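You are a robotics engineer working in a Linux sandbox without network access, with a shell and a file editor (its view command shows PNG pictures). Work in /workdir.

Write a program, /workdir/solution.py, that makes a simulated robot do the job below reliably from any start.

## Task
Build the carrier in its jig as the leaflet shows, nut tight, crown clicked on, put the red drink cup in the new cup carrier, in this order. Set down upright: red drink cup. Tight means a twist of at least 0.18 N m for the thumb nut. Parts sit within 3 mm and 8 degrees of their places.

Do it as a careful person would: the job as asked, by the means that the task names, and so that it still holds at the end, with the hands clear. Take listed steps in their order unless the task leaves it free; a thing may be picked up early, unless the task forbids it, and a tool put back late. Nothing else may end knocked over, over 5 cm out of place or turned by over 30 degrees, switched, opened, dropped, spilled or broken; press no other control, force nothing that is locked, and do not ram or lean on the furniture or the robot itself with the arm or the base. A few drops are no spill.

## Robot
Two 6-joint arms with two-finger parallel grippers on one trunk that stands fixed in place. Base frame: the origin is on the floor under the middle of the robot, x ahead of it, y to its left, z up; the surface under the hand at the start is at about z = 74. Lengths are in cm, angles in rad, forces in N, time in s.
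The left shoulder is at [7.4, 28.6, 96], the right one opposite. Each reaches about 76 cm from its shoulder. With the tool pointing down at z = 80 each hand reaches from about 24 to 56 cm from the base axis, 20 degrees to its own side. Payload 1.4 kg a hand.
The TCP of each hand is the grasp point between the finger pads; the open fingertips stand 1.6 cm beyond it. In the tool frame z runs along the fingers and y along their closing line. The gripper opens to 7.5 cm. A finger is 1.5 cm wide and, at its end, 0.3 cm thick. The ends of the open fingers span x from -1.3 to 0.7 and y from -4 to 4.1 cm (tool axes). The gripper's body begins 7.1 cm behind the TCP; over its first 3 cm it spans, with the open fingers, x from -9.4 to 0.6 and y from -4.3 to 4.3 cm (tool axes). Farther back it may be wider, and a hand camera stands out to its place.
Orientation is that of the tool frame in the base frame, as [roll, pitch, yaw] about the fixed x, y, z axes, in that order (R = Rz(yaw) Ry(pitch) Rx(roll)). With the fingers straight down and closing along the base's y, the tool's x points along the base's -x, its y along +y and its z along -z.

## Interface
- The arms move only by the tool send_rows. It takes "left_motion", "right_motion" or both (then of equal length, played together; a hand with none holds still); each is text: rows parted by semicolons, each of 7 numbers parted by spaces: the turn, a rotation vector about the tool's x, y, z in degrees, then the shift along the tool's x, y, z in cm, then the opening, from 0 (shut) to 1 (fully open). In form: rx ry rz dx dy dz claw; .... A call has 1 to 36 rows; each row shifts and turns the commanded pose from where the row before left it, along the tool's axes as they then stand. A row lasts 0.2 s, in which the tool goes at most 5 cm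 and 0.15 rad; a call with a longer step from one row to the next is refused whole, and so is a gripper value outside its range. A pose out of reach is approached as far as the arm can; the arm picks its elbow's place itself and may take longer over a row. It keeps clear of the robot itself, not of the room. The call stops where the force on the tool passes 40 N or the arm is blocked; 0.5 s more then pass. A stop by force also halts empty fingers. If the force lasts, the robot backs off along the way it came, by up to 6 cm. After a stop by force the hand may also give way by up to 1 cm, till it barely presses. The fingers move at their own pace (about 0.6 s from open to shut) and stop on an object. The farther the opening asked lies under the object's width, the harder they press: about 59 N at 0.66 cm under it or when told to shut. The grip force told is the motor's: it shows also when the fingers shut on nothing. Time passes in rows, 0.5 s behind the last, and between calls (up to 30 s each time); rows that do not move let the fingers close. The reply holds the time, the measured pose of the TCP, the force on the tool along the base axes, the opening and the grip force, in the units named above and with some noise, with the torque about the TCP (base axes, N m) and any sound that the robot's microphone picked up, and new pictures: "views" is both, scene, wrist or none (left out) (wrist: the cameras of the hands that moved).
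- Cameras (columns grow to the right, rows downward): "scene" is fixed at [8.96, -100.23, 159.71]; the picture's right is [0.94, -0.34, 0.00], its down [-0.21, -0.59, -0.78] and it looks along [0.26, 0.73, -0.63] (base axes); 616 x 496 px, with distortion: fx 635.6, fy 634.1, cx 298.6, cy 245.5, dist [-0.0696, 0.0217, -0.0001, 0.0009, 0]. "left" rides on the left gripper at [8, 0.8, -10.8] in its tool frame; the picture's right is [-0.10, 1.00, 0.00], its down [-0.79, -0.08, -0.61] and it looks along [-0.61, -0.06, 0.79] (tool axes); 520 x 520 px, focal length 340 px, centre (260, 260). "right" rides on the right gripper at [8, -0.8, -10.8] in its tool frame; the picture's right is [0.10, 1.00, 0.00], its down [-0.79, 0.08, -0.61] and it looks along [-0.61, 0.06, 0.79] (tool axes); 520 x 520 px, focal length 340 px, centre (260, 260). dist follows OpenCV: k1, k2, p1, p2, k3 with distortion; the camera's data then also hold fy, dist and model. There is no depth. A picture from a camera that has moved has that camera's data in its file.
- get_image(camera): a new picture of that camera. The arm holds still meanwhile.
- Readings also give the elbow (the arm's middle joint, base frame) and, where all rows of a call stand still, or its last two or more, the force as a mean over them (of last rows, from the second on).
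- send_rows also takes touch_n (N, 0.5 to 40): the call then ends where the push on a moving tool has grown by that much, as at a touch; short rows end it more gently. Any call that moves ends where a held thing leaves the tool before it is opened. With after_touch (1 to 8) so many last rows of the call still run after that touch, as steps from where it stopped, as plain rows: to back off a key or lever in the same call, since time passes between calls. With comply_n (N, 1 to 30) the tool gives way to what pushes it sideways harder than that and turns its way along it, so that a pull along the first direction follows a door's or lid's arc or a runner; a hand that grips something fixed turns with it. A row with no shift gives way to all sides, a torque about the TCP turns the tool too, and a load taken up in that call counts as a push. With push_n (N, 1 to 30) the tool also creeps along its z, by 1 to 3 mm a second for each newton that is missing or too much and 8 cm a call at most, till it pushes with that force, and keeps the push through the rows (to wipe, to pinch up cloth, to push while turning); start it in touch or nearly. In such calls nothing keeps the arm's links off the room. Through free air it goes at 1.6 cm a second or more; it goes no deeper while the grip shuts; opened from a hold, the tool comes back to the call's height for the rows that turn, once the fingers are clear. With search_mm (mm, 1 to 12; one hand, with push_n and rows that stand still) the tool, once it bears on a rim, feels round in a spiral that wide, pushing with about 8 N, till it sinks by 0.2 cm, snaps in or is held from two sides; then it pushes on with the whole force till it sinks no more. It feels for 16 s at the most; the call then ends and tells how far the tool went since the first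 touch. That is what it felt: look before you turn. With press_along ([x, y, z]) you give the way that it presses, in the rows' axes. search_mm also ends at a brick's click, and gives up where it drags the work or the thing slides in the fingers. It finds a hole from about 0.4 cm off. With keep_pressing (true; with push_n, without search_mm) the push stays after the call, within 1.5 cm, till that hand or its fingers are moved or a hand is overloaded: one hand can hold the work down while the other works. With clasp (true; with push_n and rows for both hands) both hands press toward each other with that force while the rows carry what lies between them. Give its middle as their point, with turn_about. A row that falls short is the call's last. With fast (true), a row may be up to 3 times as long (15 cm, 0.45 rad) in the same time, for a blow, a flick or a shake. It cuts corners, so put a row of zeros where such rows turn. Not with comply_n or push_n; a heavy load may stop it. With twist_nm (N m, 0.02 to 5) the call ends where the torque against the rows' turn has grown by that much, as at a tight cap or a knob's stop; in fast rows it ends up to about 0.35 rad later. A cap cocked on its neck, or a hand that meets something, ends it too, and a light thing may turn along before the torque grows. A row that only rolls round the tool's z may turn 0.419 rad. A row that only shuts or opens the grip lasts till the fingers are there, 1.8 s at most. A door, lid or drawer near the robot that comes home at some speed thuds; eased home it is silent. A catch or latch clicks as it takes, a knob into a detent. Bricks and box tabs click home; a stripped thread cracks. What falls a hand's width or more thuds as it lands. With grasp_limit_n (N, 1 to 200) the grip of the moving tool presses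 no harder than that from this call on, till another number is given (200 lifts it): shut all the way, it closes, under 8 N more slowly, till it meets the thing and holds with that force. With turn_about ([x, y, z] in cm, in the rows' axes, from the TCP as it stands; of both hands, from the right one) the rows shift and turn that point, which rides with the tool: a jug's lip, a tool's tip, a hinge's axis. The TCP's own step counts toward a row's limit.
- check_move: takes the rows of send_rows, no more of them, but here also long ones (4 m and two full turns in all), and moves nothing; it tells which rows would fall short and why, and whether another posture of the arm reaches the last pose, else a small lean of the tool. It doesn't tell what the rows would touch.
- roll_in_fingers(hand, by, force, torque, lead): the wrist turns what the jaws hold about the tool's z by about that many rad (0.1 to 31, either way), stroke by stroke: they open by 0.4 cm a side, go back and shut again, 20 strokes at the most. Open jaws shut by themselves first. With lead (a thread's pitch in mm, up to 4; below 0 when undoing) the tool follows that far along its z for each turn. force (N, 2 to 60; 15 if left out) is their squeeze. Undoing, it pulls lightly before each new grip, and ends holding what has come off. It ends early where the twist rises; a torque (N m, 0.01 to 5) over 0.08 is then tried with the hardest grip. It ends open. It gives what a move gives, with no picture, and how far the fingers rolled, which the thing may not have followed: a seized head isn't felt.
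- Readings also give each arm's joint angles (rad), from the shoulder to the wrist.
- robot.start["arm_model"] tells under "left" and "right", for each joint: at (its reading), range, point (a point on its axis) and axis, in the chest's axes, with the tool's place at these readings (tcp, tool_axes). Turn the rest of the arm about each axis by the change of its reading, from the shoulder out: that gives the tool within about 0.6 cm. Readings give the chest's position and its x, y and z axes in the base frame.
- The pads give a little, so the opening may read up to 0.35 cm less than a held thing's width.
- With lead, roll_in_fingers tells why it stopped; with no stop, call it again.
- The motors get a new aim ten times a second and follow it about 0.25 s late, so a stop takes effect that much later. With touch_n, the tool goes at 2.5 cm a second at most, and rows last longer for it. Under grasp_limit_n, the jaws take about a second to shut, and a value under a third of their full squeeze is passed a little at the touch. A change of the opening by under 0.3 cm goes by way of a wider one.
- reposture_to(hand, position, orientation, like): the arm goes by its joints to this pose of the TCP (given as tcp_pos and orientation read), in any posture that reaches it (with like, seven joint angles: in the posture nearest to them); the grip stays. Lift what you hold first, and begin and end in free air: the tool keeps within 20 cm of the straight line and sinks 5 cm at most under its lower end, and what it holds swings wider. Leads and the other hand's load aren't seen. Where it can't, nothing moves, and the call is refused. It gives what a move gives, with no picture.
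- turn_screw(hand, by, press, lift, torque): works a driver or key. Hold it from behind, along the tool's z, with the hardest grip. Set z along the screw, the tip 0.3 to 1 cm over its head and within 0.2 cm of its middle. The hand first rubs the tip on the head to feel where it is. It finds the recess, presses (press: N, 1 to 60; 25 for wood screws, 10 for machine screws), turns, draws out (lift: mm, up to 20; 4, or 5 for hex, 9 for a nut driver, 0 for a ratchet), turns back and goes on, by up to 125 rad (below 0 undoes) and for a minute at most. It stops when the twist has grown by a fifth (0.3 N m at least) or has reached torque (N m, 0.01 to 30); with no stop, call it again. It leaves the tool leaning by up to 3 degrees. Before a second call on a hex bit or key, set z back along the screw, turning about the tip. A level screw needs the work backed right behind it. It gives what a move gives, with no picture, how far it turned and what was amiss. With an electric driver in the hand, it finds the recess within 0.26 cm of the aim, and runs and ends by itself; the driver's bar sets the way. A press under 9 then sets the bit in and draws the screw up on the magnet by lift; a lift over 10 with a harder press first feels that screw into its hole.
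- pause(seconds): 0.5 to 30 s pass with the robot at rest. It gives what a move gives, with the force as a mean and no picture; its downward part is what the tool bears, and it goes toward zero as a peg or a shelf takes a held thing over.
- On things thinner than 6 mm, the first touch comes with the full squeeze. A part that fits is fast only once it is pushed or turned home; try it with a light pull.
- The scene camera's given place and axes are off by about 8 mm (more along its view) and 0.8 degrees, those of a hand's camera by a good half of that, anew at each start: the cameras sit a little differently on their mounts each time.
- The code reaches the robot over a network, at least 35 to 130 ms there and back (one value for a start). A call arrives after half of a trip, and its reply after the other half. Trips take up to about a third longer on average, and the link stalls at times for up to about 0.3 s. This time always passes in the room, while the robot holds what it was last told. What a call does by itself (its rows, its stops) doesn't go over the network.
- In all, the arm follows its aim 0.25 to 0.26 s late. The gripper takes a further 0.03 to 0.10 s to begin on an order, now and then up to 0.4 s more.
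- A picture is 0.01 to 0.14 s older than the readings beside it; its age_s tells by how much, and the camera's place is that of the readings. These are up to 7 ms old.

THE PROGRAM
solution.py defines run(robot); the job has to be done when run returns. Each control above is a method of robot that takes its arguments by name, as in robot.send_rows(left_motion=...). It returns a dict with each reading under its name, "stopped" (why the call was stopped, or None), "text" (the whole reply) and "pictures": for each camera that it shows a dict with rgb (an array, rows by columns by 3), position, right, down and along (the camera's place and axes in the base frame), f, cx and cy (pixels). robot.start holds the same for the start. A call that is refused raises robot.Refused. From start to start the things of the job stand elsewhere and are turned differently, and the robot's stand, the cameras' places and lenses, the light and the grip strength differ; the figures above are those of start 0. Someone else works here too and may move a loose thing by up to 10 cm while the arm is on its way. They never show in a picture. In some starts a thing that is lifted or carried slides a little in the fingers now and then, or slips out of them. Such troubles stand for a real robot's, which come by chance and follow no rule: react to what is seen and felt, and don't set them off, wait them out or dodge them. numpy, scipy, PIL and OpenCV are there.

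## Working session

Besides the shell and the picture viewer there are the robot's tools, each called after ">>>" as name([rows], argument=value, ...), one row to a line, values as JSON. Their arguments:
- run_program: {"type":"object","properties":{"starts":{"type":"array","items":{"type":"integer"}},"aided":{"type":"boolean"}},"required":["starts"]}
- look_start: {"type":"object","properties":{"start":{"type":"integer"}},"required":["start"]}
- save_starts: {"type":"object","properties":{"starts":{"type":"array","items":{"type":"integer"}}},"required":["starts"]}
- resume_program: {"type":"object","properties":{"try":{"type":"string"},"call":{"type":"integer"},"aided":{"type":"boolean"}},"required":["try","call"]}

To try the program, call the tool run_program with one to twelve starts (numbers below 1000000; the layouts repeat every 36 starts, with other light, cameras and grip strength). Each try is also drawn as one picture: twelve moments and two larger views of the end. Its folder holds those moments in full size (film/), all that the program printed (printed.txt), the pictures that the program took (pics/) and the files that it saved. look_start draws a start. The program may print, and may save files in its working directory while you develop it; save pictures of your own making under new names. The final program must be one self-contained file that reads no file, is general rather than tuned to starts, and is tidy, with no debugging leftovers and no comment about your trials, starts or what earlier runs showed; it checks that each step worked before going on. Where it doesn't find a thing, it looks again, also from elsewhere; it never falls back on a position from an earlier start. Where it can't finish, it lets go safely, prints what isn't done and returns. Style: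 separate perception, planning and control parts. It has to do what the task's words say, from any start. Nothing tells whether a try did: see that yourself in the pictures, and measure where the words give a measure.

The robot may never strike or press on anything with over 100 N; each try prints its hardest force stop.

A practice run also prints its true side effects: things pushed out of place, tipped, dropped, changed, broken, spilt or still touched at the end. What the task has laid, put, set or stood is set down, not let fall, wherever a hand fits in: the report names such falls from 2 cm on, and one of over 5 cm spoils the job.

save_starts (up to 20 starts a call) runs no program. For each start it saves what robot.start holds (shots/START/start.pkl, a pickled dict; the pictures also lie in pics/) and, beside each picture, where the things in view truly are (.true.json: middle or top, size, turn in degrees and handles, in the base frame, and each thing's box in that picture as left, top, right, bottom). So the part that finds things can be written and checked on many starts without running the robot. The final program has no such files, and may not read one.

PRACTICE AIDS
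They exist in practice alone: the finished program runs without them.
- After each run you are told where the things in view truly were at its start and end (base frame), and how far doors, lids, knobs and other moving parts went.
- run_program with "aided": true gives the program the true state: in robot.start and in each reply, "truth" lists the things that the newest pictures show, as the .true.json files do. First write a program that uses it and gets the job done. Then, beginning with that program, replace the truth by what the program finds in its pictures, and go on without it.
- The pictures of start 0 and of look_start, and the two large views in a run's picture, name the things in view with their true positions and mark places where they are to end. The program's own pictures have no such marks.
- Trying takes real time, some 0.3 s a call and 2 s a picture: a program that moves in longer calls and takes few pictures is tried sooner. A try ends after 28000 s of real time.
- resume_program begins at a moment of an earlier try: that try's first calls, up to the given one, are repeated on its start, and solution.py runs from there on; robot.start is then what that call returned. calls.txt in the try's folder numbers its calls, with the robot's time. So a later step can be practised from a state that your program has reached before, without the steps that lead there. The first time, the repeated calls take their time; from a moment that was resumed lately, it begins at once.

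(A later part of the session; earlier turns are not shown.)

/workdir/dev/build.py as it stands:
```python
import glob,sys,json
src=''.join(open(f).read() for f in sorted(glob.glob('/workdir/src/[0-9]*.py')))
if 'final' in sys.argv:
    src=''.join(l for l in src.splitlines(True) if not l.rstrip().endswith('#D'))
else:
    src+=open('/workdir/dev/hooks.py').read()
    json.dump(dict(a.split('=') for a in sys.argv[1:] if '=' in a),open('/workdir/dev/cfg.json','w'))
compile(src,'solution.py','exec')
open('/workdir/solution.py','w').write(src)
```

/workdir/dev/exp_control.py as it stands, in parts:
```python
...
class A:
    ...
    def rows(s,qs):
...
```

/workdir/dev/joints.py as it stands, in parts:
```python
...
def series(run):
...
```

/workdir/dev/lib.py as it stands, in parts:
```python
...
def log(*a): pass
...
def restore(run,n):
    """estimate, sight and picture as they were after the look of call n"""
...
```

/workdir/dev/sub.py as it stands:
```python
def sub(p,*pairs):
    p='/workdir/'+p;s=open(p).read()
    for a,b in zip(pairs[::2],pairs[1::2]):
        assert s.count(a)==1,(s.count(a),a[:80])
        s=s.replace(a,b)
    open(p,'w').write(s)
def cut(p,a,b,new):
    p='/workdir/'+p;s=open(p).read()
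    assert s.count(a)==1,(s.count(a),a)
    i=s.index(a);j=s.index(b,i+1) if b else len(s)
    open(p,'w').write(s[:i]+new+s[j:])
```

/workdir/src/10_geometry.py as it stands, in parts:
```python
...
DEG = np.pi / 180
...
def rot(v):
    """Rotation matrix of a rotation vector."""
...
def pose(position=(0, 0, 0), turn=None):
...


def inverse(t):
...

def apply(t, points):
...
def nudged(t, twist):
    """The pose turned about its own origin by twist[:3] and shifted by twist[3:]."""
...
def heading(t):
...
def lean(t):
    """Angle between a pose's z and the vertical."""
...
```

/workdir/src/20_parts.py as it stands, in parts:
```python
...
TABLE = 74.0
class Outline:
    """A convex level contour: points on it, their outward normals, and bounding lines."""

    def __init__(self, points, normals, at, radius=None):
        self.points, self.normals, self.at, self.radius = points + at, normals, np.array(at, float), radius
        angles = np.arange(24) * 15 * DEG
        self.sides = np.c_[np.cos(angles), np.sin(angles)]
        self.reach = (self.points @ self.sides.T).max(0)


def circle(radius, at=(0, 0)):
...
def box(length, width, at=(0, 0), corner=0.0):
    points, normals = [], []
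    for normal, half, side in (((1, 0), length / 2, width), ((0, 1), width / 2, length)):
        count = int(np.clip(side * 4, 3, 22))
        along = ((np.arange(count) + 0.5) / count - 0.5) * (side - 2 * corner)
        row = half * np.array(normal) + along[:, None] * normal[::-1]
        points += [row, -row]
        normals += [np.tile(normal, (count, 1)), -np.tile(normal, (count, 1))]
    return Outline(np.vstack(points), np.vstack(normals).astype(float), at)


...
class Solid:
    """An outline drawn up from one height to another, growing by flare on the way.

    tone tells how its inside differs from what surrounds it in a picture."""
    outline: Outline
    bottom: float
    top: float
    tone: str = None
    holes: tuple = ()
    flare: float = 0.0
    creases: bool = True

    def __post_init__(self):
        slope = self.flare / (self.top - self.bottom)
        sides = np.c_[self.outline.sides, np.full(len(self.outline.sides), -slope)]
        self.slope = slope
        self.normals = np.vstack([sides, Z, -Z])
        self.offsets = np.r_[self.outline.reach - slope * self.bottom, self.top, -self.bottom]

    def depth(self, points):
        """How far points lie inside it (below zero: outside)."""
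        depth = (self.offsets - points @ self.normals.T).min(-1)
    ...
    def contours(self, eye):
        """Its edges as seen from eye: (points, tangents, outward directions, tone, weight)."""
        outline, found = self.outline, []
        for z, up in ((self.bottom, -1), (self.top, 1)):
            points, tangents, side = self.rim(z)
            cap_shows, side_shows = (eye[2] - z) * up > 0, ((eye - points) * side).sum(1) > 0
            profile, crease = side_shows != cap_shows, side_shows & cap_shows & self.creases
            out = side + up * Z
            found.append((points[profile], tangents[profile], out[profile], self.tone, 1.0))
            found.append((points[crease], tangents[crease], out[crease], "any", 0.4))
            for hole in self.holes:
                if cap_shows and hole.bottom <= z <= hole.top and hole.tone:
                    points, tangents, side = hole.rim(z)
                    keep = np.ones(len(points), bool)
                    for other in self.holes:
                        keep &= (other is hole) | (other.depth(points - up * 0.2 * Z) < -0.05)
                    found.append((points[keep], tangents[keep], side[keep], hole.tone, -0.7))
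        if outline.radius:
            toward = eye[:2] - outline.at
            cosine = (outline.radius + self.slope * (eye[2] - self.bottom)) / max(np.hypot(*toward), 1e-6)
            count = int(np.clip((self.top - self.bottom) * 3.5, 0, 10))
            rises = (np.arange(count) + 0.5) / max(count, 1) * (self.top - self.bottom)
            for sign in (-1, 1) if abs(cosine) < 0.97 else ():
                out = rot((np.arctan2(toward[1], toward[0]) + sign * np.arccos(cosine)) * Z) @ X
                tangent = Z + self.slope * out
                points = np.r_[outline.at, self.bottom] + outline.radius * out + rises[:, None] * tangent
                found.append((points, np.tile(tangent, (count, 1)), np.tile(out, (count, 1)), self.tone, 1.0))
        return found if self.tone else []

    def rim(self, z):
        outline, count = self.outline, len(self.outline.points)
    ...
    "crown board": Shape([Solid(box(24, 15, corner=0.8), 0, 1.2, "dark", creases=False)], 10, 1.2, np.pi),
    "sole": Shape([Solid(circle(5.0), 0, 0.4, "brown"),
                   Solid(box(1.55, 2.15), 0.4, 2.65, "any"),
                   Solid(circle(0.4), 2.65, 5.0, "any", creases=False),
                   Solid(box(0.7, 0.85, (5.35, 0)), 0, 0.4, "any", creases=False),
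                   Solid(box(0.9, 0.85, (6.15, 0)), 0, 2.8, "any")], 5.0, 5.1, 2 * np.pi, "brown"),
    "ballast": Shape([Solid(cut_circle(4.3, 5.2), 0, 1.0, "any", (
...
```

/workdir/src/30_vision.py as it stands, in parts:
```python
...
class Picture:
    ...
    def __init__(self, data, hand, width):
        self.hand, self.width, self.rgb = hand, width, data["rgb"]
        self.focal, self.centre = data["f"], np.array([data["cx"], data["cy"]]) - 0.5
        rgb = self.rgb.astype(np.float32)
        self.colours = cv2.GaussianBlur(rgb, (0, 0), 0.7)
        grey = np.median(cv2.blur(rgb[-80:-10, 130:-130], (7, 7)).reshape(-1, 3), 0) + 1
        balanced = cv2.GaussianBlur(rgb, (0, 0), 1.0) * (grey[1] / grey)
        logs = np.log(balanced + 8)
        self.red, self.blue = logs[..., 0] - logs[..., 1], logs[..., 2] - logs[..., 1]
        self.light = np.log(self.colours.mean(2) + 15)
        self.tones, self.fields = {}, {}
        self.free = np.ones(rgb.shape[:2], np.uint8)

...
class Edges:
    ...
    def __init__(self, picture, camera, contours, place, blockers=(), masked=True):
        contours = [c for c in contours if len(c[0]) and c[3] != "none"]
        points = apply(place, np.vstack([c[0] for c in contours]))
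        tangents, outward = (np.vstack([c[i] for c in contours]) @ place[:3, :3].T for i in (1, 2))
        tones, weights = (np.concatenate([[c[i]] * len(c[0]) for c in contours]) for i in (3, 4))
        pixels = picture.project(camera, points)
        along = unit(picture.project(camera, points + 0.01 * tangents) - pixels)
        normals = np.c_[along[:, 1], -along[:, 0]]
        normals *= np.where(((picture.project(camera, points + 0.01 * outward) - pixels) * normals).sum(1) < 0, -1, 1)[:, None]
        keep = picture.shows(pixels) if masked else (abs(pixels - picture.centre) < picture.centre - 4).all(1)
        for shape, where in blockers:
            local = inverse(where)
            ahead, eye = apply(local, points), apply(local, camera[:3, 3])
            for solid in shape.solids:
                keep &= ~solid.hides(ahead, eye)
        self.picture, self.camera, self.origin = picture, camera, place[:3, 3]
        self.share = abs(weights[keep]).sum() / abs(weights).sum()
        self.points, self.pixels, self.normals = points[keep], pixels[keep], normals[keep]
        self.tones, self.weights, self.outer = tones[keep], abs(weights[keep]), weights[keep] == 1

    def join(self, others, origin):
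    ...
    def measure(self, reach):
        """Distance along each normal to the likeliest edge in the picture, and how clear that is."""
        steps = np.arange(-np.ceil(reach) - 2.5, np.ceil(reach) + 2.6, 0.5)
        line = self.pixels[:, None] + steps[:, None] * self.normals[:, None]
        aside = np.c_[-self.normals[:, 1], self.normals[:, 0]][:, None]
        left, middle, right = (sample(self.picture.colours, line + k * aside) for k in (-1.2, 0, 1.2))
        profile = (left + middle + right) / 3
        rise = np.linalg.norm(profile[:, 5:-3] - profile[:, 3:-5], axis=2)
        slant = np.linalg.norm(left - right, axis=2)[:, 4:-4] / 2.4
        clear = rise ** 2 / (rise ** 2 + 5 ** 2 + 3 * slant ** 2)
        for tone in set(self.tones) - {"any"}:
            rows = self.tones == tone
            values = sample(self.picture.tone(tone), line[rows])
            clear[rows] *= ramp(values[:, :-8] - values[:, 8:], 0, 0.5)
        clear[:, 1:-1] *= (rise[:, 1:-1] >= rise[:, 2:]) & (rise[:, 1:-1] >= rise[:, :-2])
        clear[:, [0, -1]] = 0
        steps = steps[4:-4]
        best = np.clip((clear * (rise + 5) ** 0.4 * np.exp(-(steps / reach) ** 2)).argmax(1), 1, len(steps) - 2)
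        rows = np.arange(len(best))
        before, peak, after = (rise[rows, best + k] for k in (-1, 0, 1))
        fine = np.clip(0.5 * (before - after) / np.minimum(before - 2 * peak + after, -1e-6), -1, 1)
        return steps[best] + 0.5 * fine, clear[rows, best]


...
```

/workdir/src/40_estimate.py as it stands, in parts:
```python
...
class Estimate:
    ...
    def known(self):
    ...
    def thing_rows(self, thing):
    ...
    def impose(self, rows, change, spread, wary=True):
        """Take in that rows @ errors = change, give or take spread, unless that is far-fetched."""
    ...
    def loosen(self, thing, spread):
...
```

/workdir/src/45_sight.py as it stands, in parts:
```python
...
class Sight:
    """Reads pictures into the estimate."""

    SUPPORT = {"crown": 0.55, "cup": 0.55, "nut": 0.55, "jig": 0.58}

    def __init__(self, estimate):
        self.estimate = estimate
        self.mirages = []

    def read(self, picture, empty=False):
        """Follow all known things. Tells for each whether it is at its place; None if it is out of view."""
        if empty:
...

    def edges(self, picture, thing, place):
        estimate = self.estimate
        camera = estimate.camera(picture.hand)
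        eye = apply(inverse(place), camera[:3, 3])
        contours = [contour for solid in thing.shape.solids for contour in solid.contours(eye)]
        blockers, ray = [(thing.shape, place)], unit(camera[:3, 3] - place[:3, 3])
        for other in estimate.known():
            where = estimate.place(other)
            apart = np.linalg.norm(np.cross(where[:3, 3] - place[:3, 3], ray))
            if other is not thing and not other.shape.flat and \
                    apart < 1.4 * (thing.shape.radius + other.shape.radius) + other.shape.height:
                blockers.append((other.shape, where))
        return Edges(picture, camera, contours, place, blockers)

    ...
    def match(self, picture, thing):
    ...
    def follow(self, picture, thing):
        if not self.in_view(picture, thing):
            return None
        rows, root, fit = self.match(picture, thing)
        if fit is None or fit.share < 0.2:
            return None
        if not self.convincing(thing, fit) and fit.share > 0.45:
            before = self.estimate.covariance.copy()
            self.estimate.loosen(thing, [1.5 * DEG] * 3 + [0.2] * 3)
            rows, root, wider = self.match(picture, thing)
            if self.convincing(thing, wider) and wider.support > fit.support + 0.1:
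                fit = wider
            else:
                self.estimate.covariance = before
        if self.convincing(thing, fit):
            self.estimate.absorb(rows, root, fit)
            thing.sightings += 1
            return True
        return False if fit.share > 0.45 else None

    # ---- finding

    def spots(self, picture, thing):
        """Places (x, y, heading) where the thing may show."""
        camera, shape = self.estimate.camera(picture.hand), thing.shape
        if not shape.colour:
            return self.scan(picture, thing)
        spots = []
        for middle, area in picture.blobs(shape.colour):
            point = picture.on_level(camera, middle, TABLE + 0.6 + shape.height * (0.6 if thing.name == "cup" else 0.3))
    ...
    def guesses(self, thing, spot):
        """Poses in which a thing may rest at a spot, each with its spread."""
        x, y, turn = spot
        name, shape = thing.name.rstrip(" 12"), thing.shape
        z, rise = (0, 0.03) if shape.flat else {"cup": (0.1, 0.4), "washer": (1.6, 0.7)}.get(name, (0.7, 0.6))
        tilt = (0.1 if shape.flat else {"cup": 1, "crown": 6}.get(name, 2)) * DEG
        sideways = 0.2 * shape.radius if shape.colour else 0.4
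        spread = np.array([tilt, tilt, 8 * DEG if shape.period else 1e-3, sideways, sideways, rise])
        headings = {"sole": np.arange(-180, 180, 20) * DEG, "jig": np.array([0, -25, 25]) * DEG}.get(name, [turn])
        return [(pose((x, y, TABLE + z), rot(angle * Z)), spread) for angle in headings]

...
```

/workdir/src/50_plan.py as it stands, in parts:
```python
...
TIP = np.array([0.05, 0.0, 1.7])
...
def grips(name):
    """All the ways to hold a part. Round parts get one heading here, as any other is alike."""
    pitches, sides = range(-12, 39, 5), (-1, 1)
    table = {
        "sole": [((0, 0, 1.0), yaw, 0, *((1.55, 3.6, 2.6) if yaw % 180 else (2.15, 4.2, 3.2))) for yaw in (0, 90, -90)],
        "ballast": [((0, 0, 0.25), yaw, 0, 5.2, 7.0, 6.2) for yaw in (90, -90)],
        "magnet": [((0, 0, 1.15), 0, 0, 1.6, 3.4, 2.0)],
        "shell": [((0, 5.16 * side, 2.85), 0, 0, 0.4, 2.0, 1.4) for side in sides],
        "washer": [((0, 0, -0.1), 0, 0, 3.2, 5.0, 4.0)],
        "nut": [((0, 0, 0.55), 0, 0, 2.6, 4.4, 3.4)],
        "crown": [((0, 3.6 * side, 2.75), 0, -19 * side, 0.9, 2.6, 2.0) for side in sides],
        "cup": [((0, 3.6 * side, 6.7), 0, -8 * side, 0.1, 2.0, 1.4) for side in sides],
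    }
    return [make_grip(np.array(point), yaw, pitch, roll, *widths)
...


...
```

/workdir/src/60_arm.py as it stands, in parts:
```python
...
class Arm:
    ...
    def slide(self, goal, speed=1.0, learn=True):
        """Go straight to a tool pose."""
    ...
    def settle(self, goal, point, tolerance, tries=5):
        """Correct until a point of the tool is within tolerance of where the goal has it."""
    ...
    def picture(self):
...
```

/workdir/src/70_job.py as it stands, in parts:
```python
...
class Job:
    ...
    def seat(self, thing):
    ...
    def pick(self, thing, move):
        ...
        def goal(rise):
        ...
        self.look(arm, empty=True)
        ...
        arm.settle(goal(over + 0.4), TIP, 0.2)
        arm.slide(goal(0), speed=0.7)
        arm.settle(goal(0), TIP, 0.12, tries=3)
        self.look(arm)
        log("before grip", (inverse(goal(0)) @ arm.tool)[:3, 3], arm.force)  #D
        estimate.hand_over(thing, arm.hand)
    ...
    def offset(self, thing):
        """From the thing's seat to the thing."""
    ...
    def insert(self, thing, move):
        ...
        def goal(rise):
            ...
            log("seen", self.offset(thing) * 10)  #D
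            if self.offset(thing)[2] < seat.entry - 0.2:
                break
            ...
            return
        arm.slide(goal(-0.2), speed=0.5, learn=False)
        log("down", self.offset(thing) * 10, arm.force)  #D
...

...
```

View /workdir/dev/m1.png

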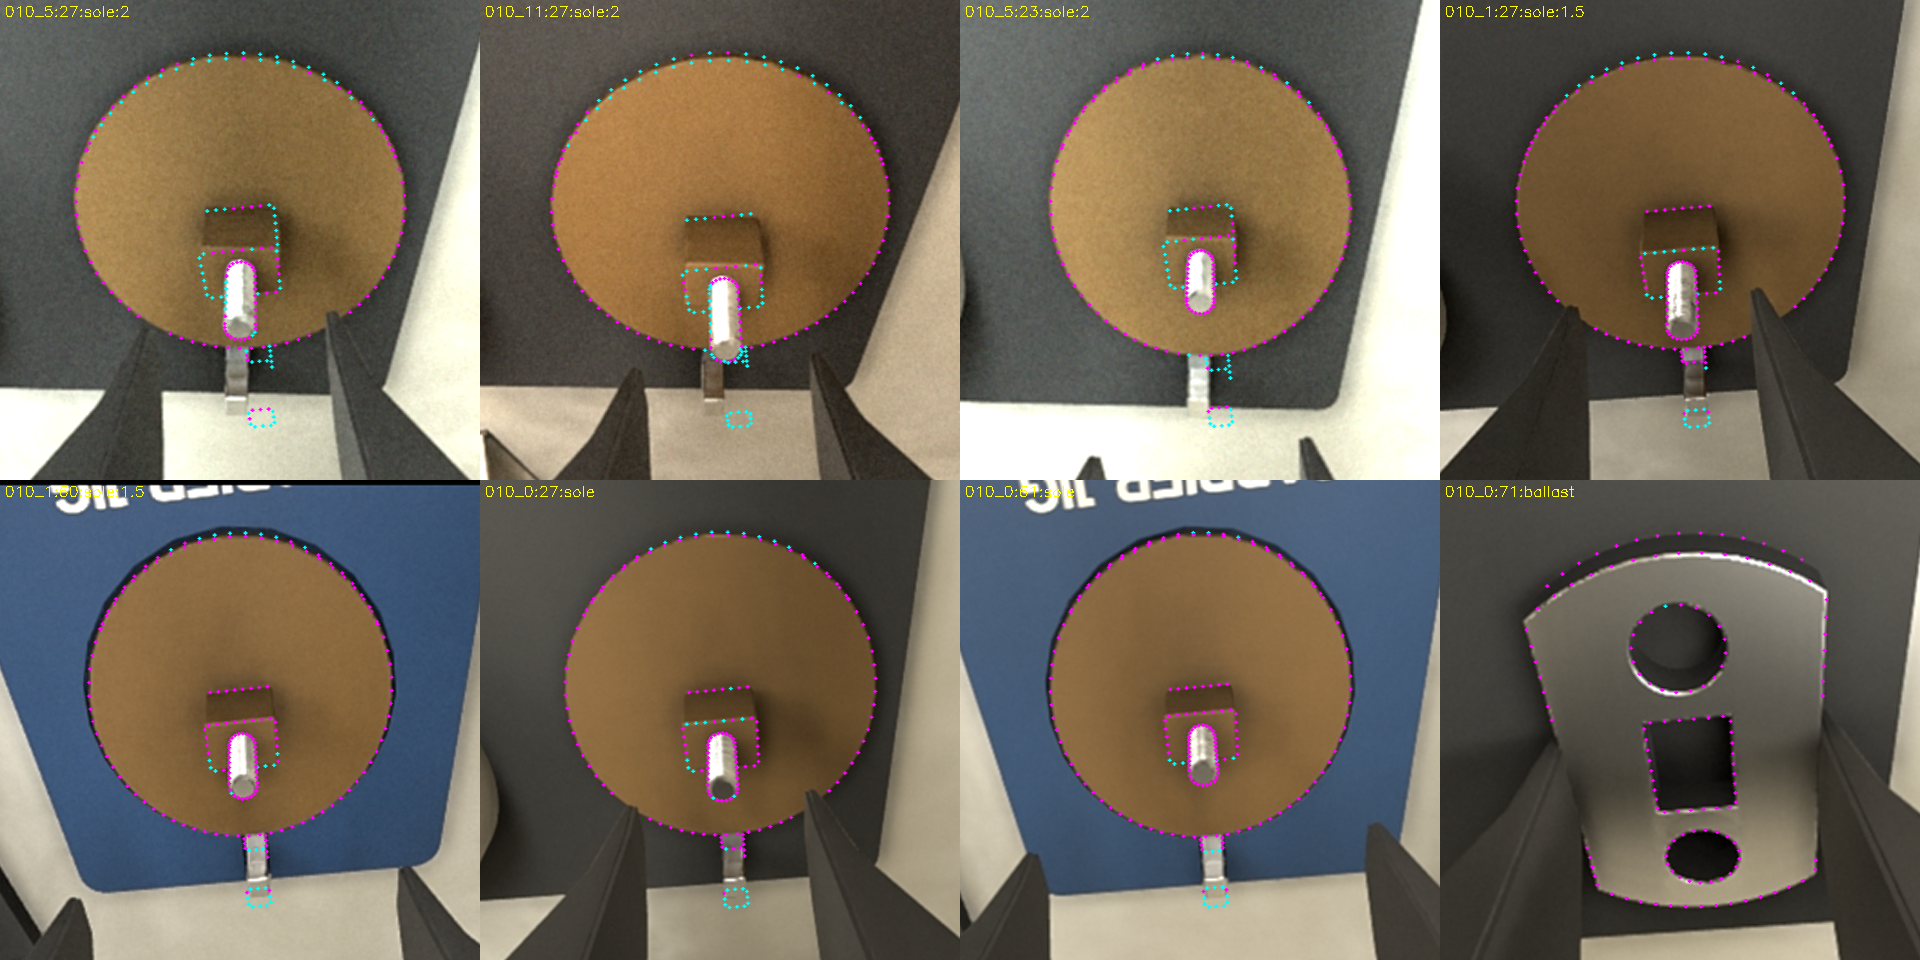

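```bash
cd /workdir/dev; python3 - <<'E'
from joints import *
runs=['009_start0','009_start1','010_start0','010_start1','010_start5','010_start11']
for j in range(6):
    print('J',j)
    for run in runs[:]:
        S=series(run);rows=[]
        for a,b in zip(S,S[1:]):
            if a['h']=='left'==b['h'] and len(b['A'])==2 and abs(b['A'][1]-b['A'][0]).max()<1e-3 and not 4.9<a['w']<5.3:
                d=np.diff(a['A'][:,j]);d=d[abs(d)>.01]
                if len(d) and abs(b['q'][j]-a['q0'][j])>.8: rows.append((np.sign(d[-1]),a['A'][-1,j]-b['q'][j],abs(b['q'][j]-a['q0'][j])))
        r=np.array(rows);o=''
        for sg in (1,-1):
            v=r[r[:,0]==sg];o+=' | '+' '.join(f'{x:.1f}' for x in v[:9,1]*sg).ljust(36)
        print('  ',run[2:],o)
E
```

```text
J 0
   9_start0  | 0.5 0.3 0.0                          | 0.3 0.0 0.8                         
   9_start1  | 0.2 0.2 0.0 0.2 0.4 0.3              | 0.7 -0.1                            
   0_start0  | 0.8 0.3 0.1                          | 0.3 0.4 0.7                         
   0_start1  | 0.4 0.1 0.1 0.1                      | 0.6                                 
   0_start5  | 0.2 0.3 0.1                          | 0.4                                 
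   0_start11  | 0.3 0.3 0.4                          | 0.6                                 
J 1
   9_start0  | 1.2 0.9 1.1 1.3 1.2 1.7 1.5 1.3 1.1  | 1.7 1.1 2.2 1.7 1.5 2.1             
   9_start1  | 1.2 0.5 0.9 1.5 1.4 1.3 1.3 1.2 1.1  | 1.5 0.2 2.7 2.2 1.9 2.5 1.8 1.7     
   0_start0  | 1.2 0.6 1.0 1.7 1.7 1.4 1.6 1.1 1.1  | 1.4 0.9 2.2 2.2 1.6                 
   0_start1  | 1.6 0.6 1.5 0.4 1.5 1.2 1.2          | 1.4 0.2 2.3                         
   0_start5  | 0.8 1.5 0.7                          | 1.8 1.1 0.8                         
   0_start11  | 1.0 1.0 1.5 1.2                      | 1.4 1.2                             
J 2
   9_start0  | 1.1 1.0 -0.0 1.1 1.0 0.6 0.7 0.7 0.5 | 1.1 1.3 0.9 1.1 1.8 1.3             
   9_start1  | 0.7 0.3 0.8 0.3 0.1 0.7 0.6 0.7 0.4  | 1.2 0.8 0.2 1.3 1.1 0.7 1.1         
   0_start0  | 0.8 1.0 0.3 0.3 0.2 1.0 0.4 0.3 0.9  | 1.1 0.6 0.5 1.1 0.8                 
   0_start1  | 1.0 0.2 0.8 -0.0 1.0 1.0 0.2         | 2.1 1.0 1.1 1.5 0.7                 
   0_start5  | 0.4 0.8 0.2 0.5                      | 0.9 0.8 1.3                         
   0_start11  | 0.8 1.2 0.7 1.2                      | 0.7 1.9 1.1                         
J 3
   9_start0  | 1.0 1.0 0.8 1.3 1.0                  | 1.3 1.5 0.9 1.5 1.4 1.2 1.3 1.1 1.1 
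   9_start1  | 1.3 1.2 1.2 0.8 1.3                  | 1.5 1.5 -0.7 1.3 1.0 0.8 1.4 1.1 1.7
   0_start0  | 1.0 1.2 0.2 0.9 0.6                  | 1.4 1.6 1.1 0.6 0.9 1.5 0.7 1.5 1.0 
   0_start1  | 1.1 1.5 0.9                          | 0.8 1.4 -1.2 1.5 1.3 1.4 1.3 1.0 1.7
   0_start5  | 1.4                                  | 1.7 0.2 1.0 1.2                     
   0_start11  | 0.7 1.3                              | 0.8 1.4 1.0 1.4                     
J 4
   9_start0  | 1.1 1.0 0.8 0.7 1.0                  | 1.0 0.8                             
   9_start1  | 1.0 1.0 1.1 0.9                      | 0.9 1.2 1.0 0.9                     
   0_start0  | 1.1 1.0 0.6 0.8 0.7                  | 0.6 1.1                             
   0_start1  | 1.1 0.8 0.6                          | 1.2 1.2 1.1                         
   0_start5  | 0.9 0.8                              | 0.8 0.9                             
   0_start11  | 1.0 1.1 0.9                          | 0.9 1.0                             
J 5
   9_start0  | 0.9 0.7 0.4 0.5                      | 0.6 0.1 0.6                         
   9_start1  | 0.8 0.7 0.8 0.8 0.9 0.5              | 1.2 1.0 0.6 0.6                     
   0_start0  | 1.2 0.7 0.6 0.3                      | 0.6 0.5 0.6 1.0                     
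   0_start1  | 0.7 0.7 0.5                          | 1.1 0.8                             
   0_start5  | 0.8 0.7 0.7 0.6                      | 0.9                                 
   0_start11  | 0.9 0.9 1.3 0.8                      | 1.1 1.0                             
```

```bash
cd /workdir/dev; python3 - <<'E'
from sub import *
sub('src/20_parts.py',
'''    def __init__(self, points, normals, at, radius=None):
        self.points, self.normals, self.at, self.radius = points + at, normals, np.array(at, float), radius
''','''    def __init__(self, points, normals, at, radius=None, corners=()):
        self.points, self.normals, self.at, self.radius = points + at, normals, np.array(at, float), radius
        self.corners = corners
''',
'''    return Outline(np.vstack(points), np.vstack(normals).astype(float), at)
''','''    corners = [] if corner else [np.array(signs) * (length, width) / 2 for signs in itertools.product((-1, 1), repeat=2)]
    return Outline(np.vstack(points), np.vstack(normals).astype(float), at, corners=corners)
''',
'''    creases: bool = True

''','''    creases: bool = True
    weight: float = 1.0

''',
'''        if outline.radius:
            toward''','''        count = int(np.clip((self.top - self.bottom) * 3.5, 0, 10))
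        rises = (np.arange(count) + 0.5) / max(count, 1) * (self.top - self.bottom)
        for corner in outline.corners:
            faces = np.sign(corner) * (eye[:2] - outline.at - corner) > 0
            if faces[0] != faces[1]:
                points = np.r_[outline.at + corner, self.bottom] + rises[:, None] * Z
                out = np.r_[np.sign(corner), 0]
                found.append((points, np.tile(Z, (count, 1)), np.tile(out, (count, 1)), self.tone, 1.0))
        if outline.radius:
            toward''',
'''            count = int(np.clip((self.top - self.bottom) * 3.5, 0, 10))
            rises = (np.arange(count) + 0.5) / max(count, 1) * (self.top - self.bottom)
            for sign''','''            for sign''',
'''        return found if self.tone else []''','''        return [(*contour[:4], contour[4] * self.weight) for contour in found if self.tone]''',
'''Solid(circle(5.0), 0, 0.4, "brown"),
                   Solid(box(1.55, 2.15), 0.4, 2.65, "any"),''','''Solid(circle(5.0), 0.24, 0.38, "brown", creases=False),
                   Solid(box(1.55, 2.15), 0.4, 2.65, "any", weight=0.6),''',
'''Solid(box(0.7, 0.85, (5.35, 0)), 0, 0.4, "any", creases=False),
                   Solid(box(0.9, 0.85, (6.15, 0)), 0, 2.8, "any")]''','''Solid(box(0.7, 0.85, (5.35, 0)), 0.2, 0.4, "any", creases=False, weight=0.7),
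                   Solid(box(0.9, 0.85, (6.15, 0)), 0.2, 2.4, "any", weight=0.6)]''')
sub('src/30_vision.py',
'''        self.tones, self.fields = {}, {}
''','''        self.grain = np.percentile(np.linalg.norm(np.diff(cv2.blur(self.colours, (1, 3)), axis=1), axis=2), 40)
        self.tones, self.fields = {}, {}
''',
'rise ** 2 + 5 ** 2 + 3 * slant ** 2','rise ** 2 + (1.5 + 2.5 * self.picture.grain) ** 2 + 3 * slant ** 2',
'abs(weights[keep]), weights[keep] == 1','abs(weights[keep]), weights[keep] > 0.5')
sub('src/45_sight.py',
'''    def edges(self, picture, thing, place):''','''    def edges(self, picture, thing, place, solids=None):''',
'for solid in thing.shape.solids for contour in solid.contours(eye)]\n        blockers','for solid in solids or thing.shape.solids for contour in solid.contours(eye)]\n        blockers',
'''        rows, root, fit = self.match(picture, thing)
        if fit is None or''','''        rows, root, fit = self.match(picture, thing)
        if thing.name == "sole" and not (thing.built or thing.holder) and fit and self.orient(picture, thing, fit):
            rows, root, fit = self.match(picture, thing)
        if fit is None or''',
'''            thing.sightings += 1
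''','''            thing.sightings += 1
            if not (thing.built or thing.holder or thing.shape.flat):
                self.rest(thing)
''',
'''    # ---- finding
''','''    def orient(self, picture, thing, fit):
        """A round thing's narrow key is easily mistaken, so try it at all headings. True if another is better."""
        place, keys = nudged(thing.pose, fit.twist), [s for s in thing.shape.solids if not s.outline.radius]
        turns, scores = np.arange(0, 360, 2) * DEG, []
        for turn in turns:
            edges = self.edges(picture, thing, place @ pose(turn=rot(turn * Z)), keys)
            offsets, clear = edges.measure(2.5) if len(edges.points) else (0, np.zeros(0))
            scores.append(edges.weights @ (clear * np.exp(-(offsets / 1.8) ** 2) - 0.3))
        best = int(np.argmax(scores))
        log("    orient", round(turns[best] / DEG), scores[best], scores[0])  #D
        if scores[best] < max(scores[-1], *scores[:2]) + 1.5:
            return False
        self.estimate.loosen(thing, [0, 0, 2 * DEG, 0.1, 0.1, 0])
        thing.pose = thing.pose @ pose(turn=rot(turns[best] * Z + fit.twist[2] * Z))
        return True

    def rest(self, thing):
        """A loose thing that seems to stand level on the table or a board is taken to do so."""
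        estimate, levels = self.estimate, [TABLE]
        for flat in estimate.known():
            point = apply(inverse(flat.pose), thing.pose[:3, 3]) * [1, 1, 0] if flat.shape.flat else None
            if point is not None and (flat.shape.solids[0].offsets - flat.shape.solids[0].normals @ point)[:-2].min() > -0.3:
                top = TABLE + flat.shape.height
                levels = [top, top + {"washer": 0.8, "magnet": -0.8}.get(thing.name.rstrip(" 12"), 0)]
        rows, parts = estimate.thing_rows(thing), [0, 1, 5]
        doubt = np.sqrt(estimate.doubt(rows)[5, 5])
        misses = np.array(levels) - thing.pose[2, 3]
        miss = misses[abs(misses).argmin()]
        if lean(thing.pose) < 4 * DEG + 0.1 / thing.shape.radius and doubt < 0.25 and abs(miss) < 0.15 + 2 * doubt:
            change = np.r_[np.cross(thing.pose[:3, 2], Z)[:2], miss]
            estimate.impose(rows[parts], change, [0.3 * DEG, 0.3 * DEG, 0.03], wary=False)

    # ---- finding
''',
'np.arange(-180, 180, 20) * DEG, "jig"','np.arange(-180, 180, 45) * DEG, "jig"',
'SUPPORT = {"crown": 0.55,','SUPPORT = {"sole": 0.6, "crown": 0.55,')
sub('src/50_plan.py','((0, 0, 0.25), yaw','((0, 0, 0.05), yaw','((0, 0, 1.15), 0, 0, 1.6','((0, 0, 0.8), 0, 0, 1.6','((0, 0, -0.1), 0, 0, 3.2','((0, 0, -0.3), 0, 0, 3.2','((0, 0, 0.55), 0, 0, 2.6','((0, 0, 0.35), 0, 0, 2.6',
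 '5.16 * side, 2.85','5.16 * side, 2.65','((0, 0, 1.0), yaw','((0, 0, 0.7), yaw')
sub('src/70_job.py','''        arm.slide(goal(0), speed=0.7)
        arm.settle(goal(0), TIP, 0.12, tries=3)
''','''        arm.slide(goal(-0.1), speed=0.7, learn=False)
''','(inverse(goal(0)) @ arm.tool)[:3, 3]','(arm.tool - goal(0))[:3, 3] * 10',
'''            if self.offset(thing)[2] < seat.entry - 0.2:''','''            if self.offset(thing)[2] < seat.entry - (0.25 if seat.entry > 0.5 else 0.13):''',
'''        arm.slide(goal(-0.2), speed''','''        arm.slide(goal(max(-0.2, {"magnet": 0.1, "washer": 0.2}.get(thing.name.rstrip(" 12"), -1))), speed''')
E
cat > t_orient.py <<'E'
from lib import *
import lib
lib.log=print
for a in sys.argv[1:]:
    r,s,n=a.split(':');E,S,pic,d=restore(f'{r}_start{s}',int(n));t=E['sole'];t0=time.time()
    t.pose=t.pose@pose(turn=rot(1.0*Z));res=S.follow(pic,t);tr=[x for x in d['truth'] if x['name']=='carrier sole'][0]
    print(a,res,round(heading(t.pose)/DEG,1),tr['yaw']+90,round(S.match(pic,t)[2].support,2),round(time.time()-t0,1))
E
python3 t_orient.py 010:5:{9,11,23,25,27} 010:11:{5,7,9,11,23,27} 010:1:{11,23} 010:0:{9,11,23} | paste - -
```

```text
    orient 296 6.779483936688525 -0.39316124123467694	010:5:9 True -0.4 -1.0 0.84 0.7
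    orient 296 9.481874196652582 -3.993387670363143	010:5:11 True -0.2 -1.0 0.88 0.7
    orient 294 13.54066572256747 -3.546916944170481	010:5:23 True -0.6 -1.0 0.95 0.7
    orient 294 10.729822358672772 -4.29771389880079	010:5:25 True -0.6 -1.0 0.92 0.7
    orient 294 12.550464239899265 -6.203281411225513	010:5:27 True -0.6 -1.0 0.88 0.7
    orient 292 7.805462995380186 -1.1666889040387451	010:11:5 True -8.6 -9.0 0.78 0.6
    orient 294 8.16432817340646 0.797868243551296	010:11:7 True -6.2 -9.0 0.92 0.6
    orient 294 4.814042550028202 -5.15974023414872	010:11:9 True -7.3 -9.0 0.78 0.6
    orient 294 9.711841465413562 -4.118798012024609	010:11:11 True -7.1 -9.0 0.82 0.6
    orient 294 11.582033797601435 -3.184555493396108	010:11:23 True -8.9 -9.0 0.95 0.5
    orient 294 10.435436688319019 -4.996996767124805	010:11:27 True -9.1 -9.0 0.84 0.5
    orient 302 11.922883716200522 -3.412484763174646	010:1:11 True -15.6 -15.0 0.81 0.5
    orient 302 16.36505430808981 -4.732517173640751	010:1:23 True -14.7 -15.0 0.95 0.6
    orient 302 12.142220902956986 -3.127650866581653	010:0:9 True -3.2 -3.0 0.84 0.6
    orient 302 13.100118687880245 -4.107367010421473	010:0:11 True -3.1 -3.0 0.95 0.6
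    orient 302 16.32233462033226 -4.886716087657138	010:0:23 True -2.3 -3.0 0.96 0.8
```

```bash
cd /workdir; python3 dev/build.py "stop=on nut"; cat > dev/sum.sh <<'E'
for d in /workdir/runs/$1_start*; do echo "## ${d##*/}"; grep -v "settle\|  look\|orient\|before grip\|seen\|== over\|tied True" $d/log.txt | cut -c1-${2:-80} | tr -s ' ' | tr '\n' ';'; echo; done
E
```

```text
(no output)
```

>>> run_program(starts=[0,1,5,11], aided=true)

```text
start 0: the program ran to its end; ended at 555 s after 324 calls; force stops 0; side effects: cc nut is still touched; picture: runs/011_start0/film.png
truly, at the start (base frame, cm): carrier jig middle [39.5, 0.0, 74.8], turned -90.0 degrees; carrier sole middle [48.9, 32.0, 77.7], turned -93.0 degrees; ballast weight middle [36.6, 32.1, 75.7], turned -93.0 degrees; sensor magnet middle [23.9, 16.4, 75.0], turned 127.0 degrees; sensor magnet middle [29.2, 7.1, 75.0], turned -147.0 degrees; carrier shell middle [48.6, 18.2, 77.2], turned -93.0 degrees; washer middle [38.4, -15.3, 76.2], turned -92.0 degrees; thumb nut middle [27.9, -33.0, 74.8], turned 20.0 degrees; carrier crown middle [47.3, -21.2, 77.0], turned -162.0 degrees; red drink cup middle [42.2, -36.3, 78.1], turned -87.0 degrees; new cup carrier top [47.3, -21.2, 77.8], turned -162.0 degrees; crown parts board middle [45.3, -19.1, 75.0], turned -92.0 degrees; sole parts board middle [43.8, 25.2, 74.6], turned -93.0 degrees
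truly, at the end (base frame, cm): carrier jig middle [39.5, 0.0, 74.8], turned -90.0 degrees; carrier sole middle [40.4, 0.0, 77.7], turned -90.0 degrees; carrier shell middle [39.5, 0.1, 77.6], turned -113.0 degrees; washer middle [39.5, 0.0, 78.4], turned -62.0 degrees; thumb nut middle [39.7, 0.5, 81.6], turned 71.0 degrees; carrier crown middle [47.3, -21.2, 77.0], turned -162.0 degrees; red drink cup middle [42.2, -36.3, 78.1], turned -87.0 degrees; new cup carrier top [47.3, -21.2, 77.8], turned -162.0 degrees; crown parts board middle [45.3, -19.1, 75.0], turned -92.0 degrees; sole parts board middle [43.8, 25.2, 74.6], turned -93.0 degrees; carrier leaflet middle [73.2, 1.6, 87.3], turned -86.0 degrees
Not done: the nut does not go in

start 1: the program ran to its end; ended at 449 s after 276 calls; force stops 0; side effects: cc nut is still touched; picture: runs/011_start1/film.png
truly, at the start (base frame, cm): carrier jig middle [44.5, 10.0, 74.8], turned -90.0 degrees; carrier sole middle [53.7, 44.6, 77.7], turned -105.0 degrees; ballast weight middle [41.8, 47.3, 75.7], turned -105.0 degrees; sensor magnet middle [30.3, 14.8, 75.0], turned 28.0 degrees; sensor magnet middle [28.6, 28.7, 75.0], turned -100.0 degrees; carrier shell middle [50.5, 31.2, 77.2], turned -105.0 degrees; washer middle [37.5, -6.6, 76.2], turned -85.0 degrees; thumb nut middle [29.2, 6.7, 74.8], turned -139.0 degrees; carrier crown middle [52.1, -8.2, 77.0], turned -77.0 degrees; red drink cup middle [42.5, -26.3, 78.1], turned -169.0 degrees; new cup carrier top [52.1, -8.2, 77.8], turned -77.0 degrees; crown parts board middle [44.8, -9.5, 75.0], turned -85.0 degrees; sole parts board middle [47.3, 39.1, 74.6], turned -105.0 degrees
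truly, at the end (base frame, cm): carrier jig middle [44.5, 10.0, 74.8], turned -90.0 degrees; carrier sole middle [45.4, 10.0, 77.8], turned -90.0 degrees; carrier shell middle [44.6, 10.0, 77.7], turned -131.0 degrees; washer middle [44.6, 10.0, 78.5], turned -95.0 degrees; thumb nut middle [44.6, 10.0, 80.2], turned -120.0 degrees; carrier crown middle [52.1, -8.2, 77.0], turned -77.0 degrees; red drink cup middle [42.5, -26.3, 78.1], turned -169.0 degrees; new cup carrier top [52.1, -8.2, 77.8], turned -77.0 degrees; crown parts board middle [44.8, -9.5, 75.0], turned -85.0 degrees; sole parts board middle [47.3, 39.1, 74.6], turned -105.0 degrees; carrier leaflet middle [76.7, 8.0, 87.3], turned -92.0 degrees

start 5: the program ran to its end; ended at 62 s after 27 calls; force stops 0; side effects: none; picture: runs/011_start5/film.png
truly, at the start (base frame, cm): carrier jig middle [49.5, 5.0, 74.8], turned -90.0 degrees; carrier sole middle [55.2, 36.1, 77.7], turned -91.0 degrees; ballast weight middle [42.9, 35.7, 75.7], turned -91.0 degrees; sensor magnet middle [30.9, 37.3, 75.0], turned -141.0 degrees; sensor magnet middle [33.5, 17.9, 75.0], turned -136.0 degrees; carrier shell middle [55.5, 22.3, 77.2], turned -91.0 degrees; washer middle [44.0, -9.3, 76.2], turned -99.0 degrees; thumb nut middle [32.0, -11.5, 74.8], turned -47.0 degrees; carrier crown middle [61.7, -17.2, 77.0], turned 141.0 degrees; red drink cup middle [49.0, -33.1, 78.1], turned 155.0 degrees; new cup carrier top [61.7, -17.2, 77.8], turned 141.0 degrees; crown parts board middle [50.4, -13.9, 75.0], turned -99.0 degrees; sole parts board middle [50.3, 29.1, 74.6], turned -91.0 degrees
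truly, at the end (base frame, cm): carrier jig middle [49.5, 5.0, 74.8], turned -90.0 degrees; carrier sole middle [52.3, 36.7, 77.7], turned -90.0 degrees; ballast weight middle [42.9, 35.7, 75.7], turned -91.0 degrees; sensor magnet middle [33.5, 17.9, 75.0], turned -136.0 degrees; carrier shell middle [55.5, 22.3, 77.2], turned -91.0 degrees; washer middle [44.0, -9.3, 76.2], turned -99.0 degrees; thumb nut middle [32.0, -11.5, 74.8], turned -47.0 degrees; carrier crown middle [61.7, -17.2, 77.0], turned 141.0 degrees; red drink cup middle [49.0, -33.1, 78.1], turned 155.0 degrees; new cup carrier top [61.7, -17.2, 77.8], turned 141.0 degrees; sole parts board middle [50.3, 29.1, 74.6], turned -91.0 degrees; carrier leaflet middle [80.4, 14.7, 87.3], turned -105.0 degrees
Not done: the sole does not show under the hand

start 11: the program ran to its end; ended at 501 s after 289 calls; force stops 0; side effects: cc nut is still touched; picture: runs/011_start11/film.png
truly, at the start (base frame, cm): carrier jig middle [44.5, -5.0, 74.8], turned -90.0 degrees; carrier sole middle [55.9, 26.3, 77.7], turned -99.0 degrees; ballast weight middle [43.7, 27.7, 75.7], turned -99.0 degrees; sensor magnet middle [31.8, 11.1, 75.0], turned 61.0 degrees; sensor magnet middle [27.7, -12.9, 75.0], turned 170.0 degrees; carrier shell middle [54.2, 12.6, 77.2], turned -99.0 degrees; washer middle [39.7, -19.4, 76.2], turned -98.0 degrees; thumb nut middle [27.2, -27.8, 74.8], turned -92.0 degrees; carrier crown middle [46.9, -30.9, 77.0], turned -89.0 degrees; red drink cup middle [50.8, -45.9, 78.1], turned 133.0 degrees; new cup carrier top [46.9, -30.9, 77.8], turned -89.0 degrees; crown parts board middle [46.1, -23.9, 75.0], turned -98.0 degrees; sole parts board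 middle [50.1, 20.1, 74.6], turned -99.0 degrees
truly, at the end (base frame, cm): carrier jig middle [44.5, -5.0, 74.8], turned -90.0 degrees; carrier sole middle [45.3, -4.9, 77.7], turned -90.0 degrees; carrier shell middle [44.6, -5.0, 77.6], turned -102.0 degrees; washer middle [44.5, -4.9, 78.4], turned -68.0 degrees; thumb nut middle [44.6, -4.9, 80.1], turned -74.0 degrees; carrier crown middle [46.9, -30.9, 77.0], turned -89.0 degrees; red drink cup middle [50.8, -45.9, 78.1], turned 133.0 degrees; new cup carrier top [46.9, -30.9, 77.8], turned -89.0 degrees; crown parts board middle [46.1, -23.9, 75.0], turned -98.0 degrees; sole parts board middle [50.1, 20.1, 74.6], turned -99.0 degrees; carrier leaflet middle [78.4, -5.6, 87.3], turned -82.0 degrees
```

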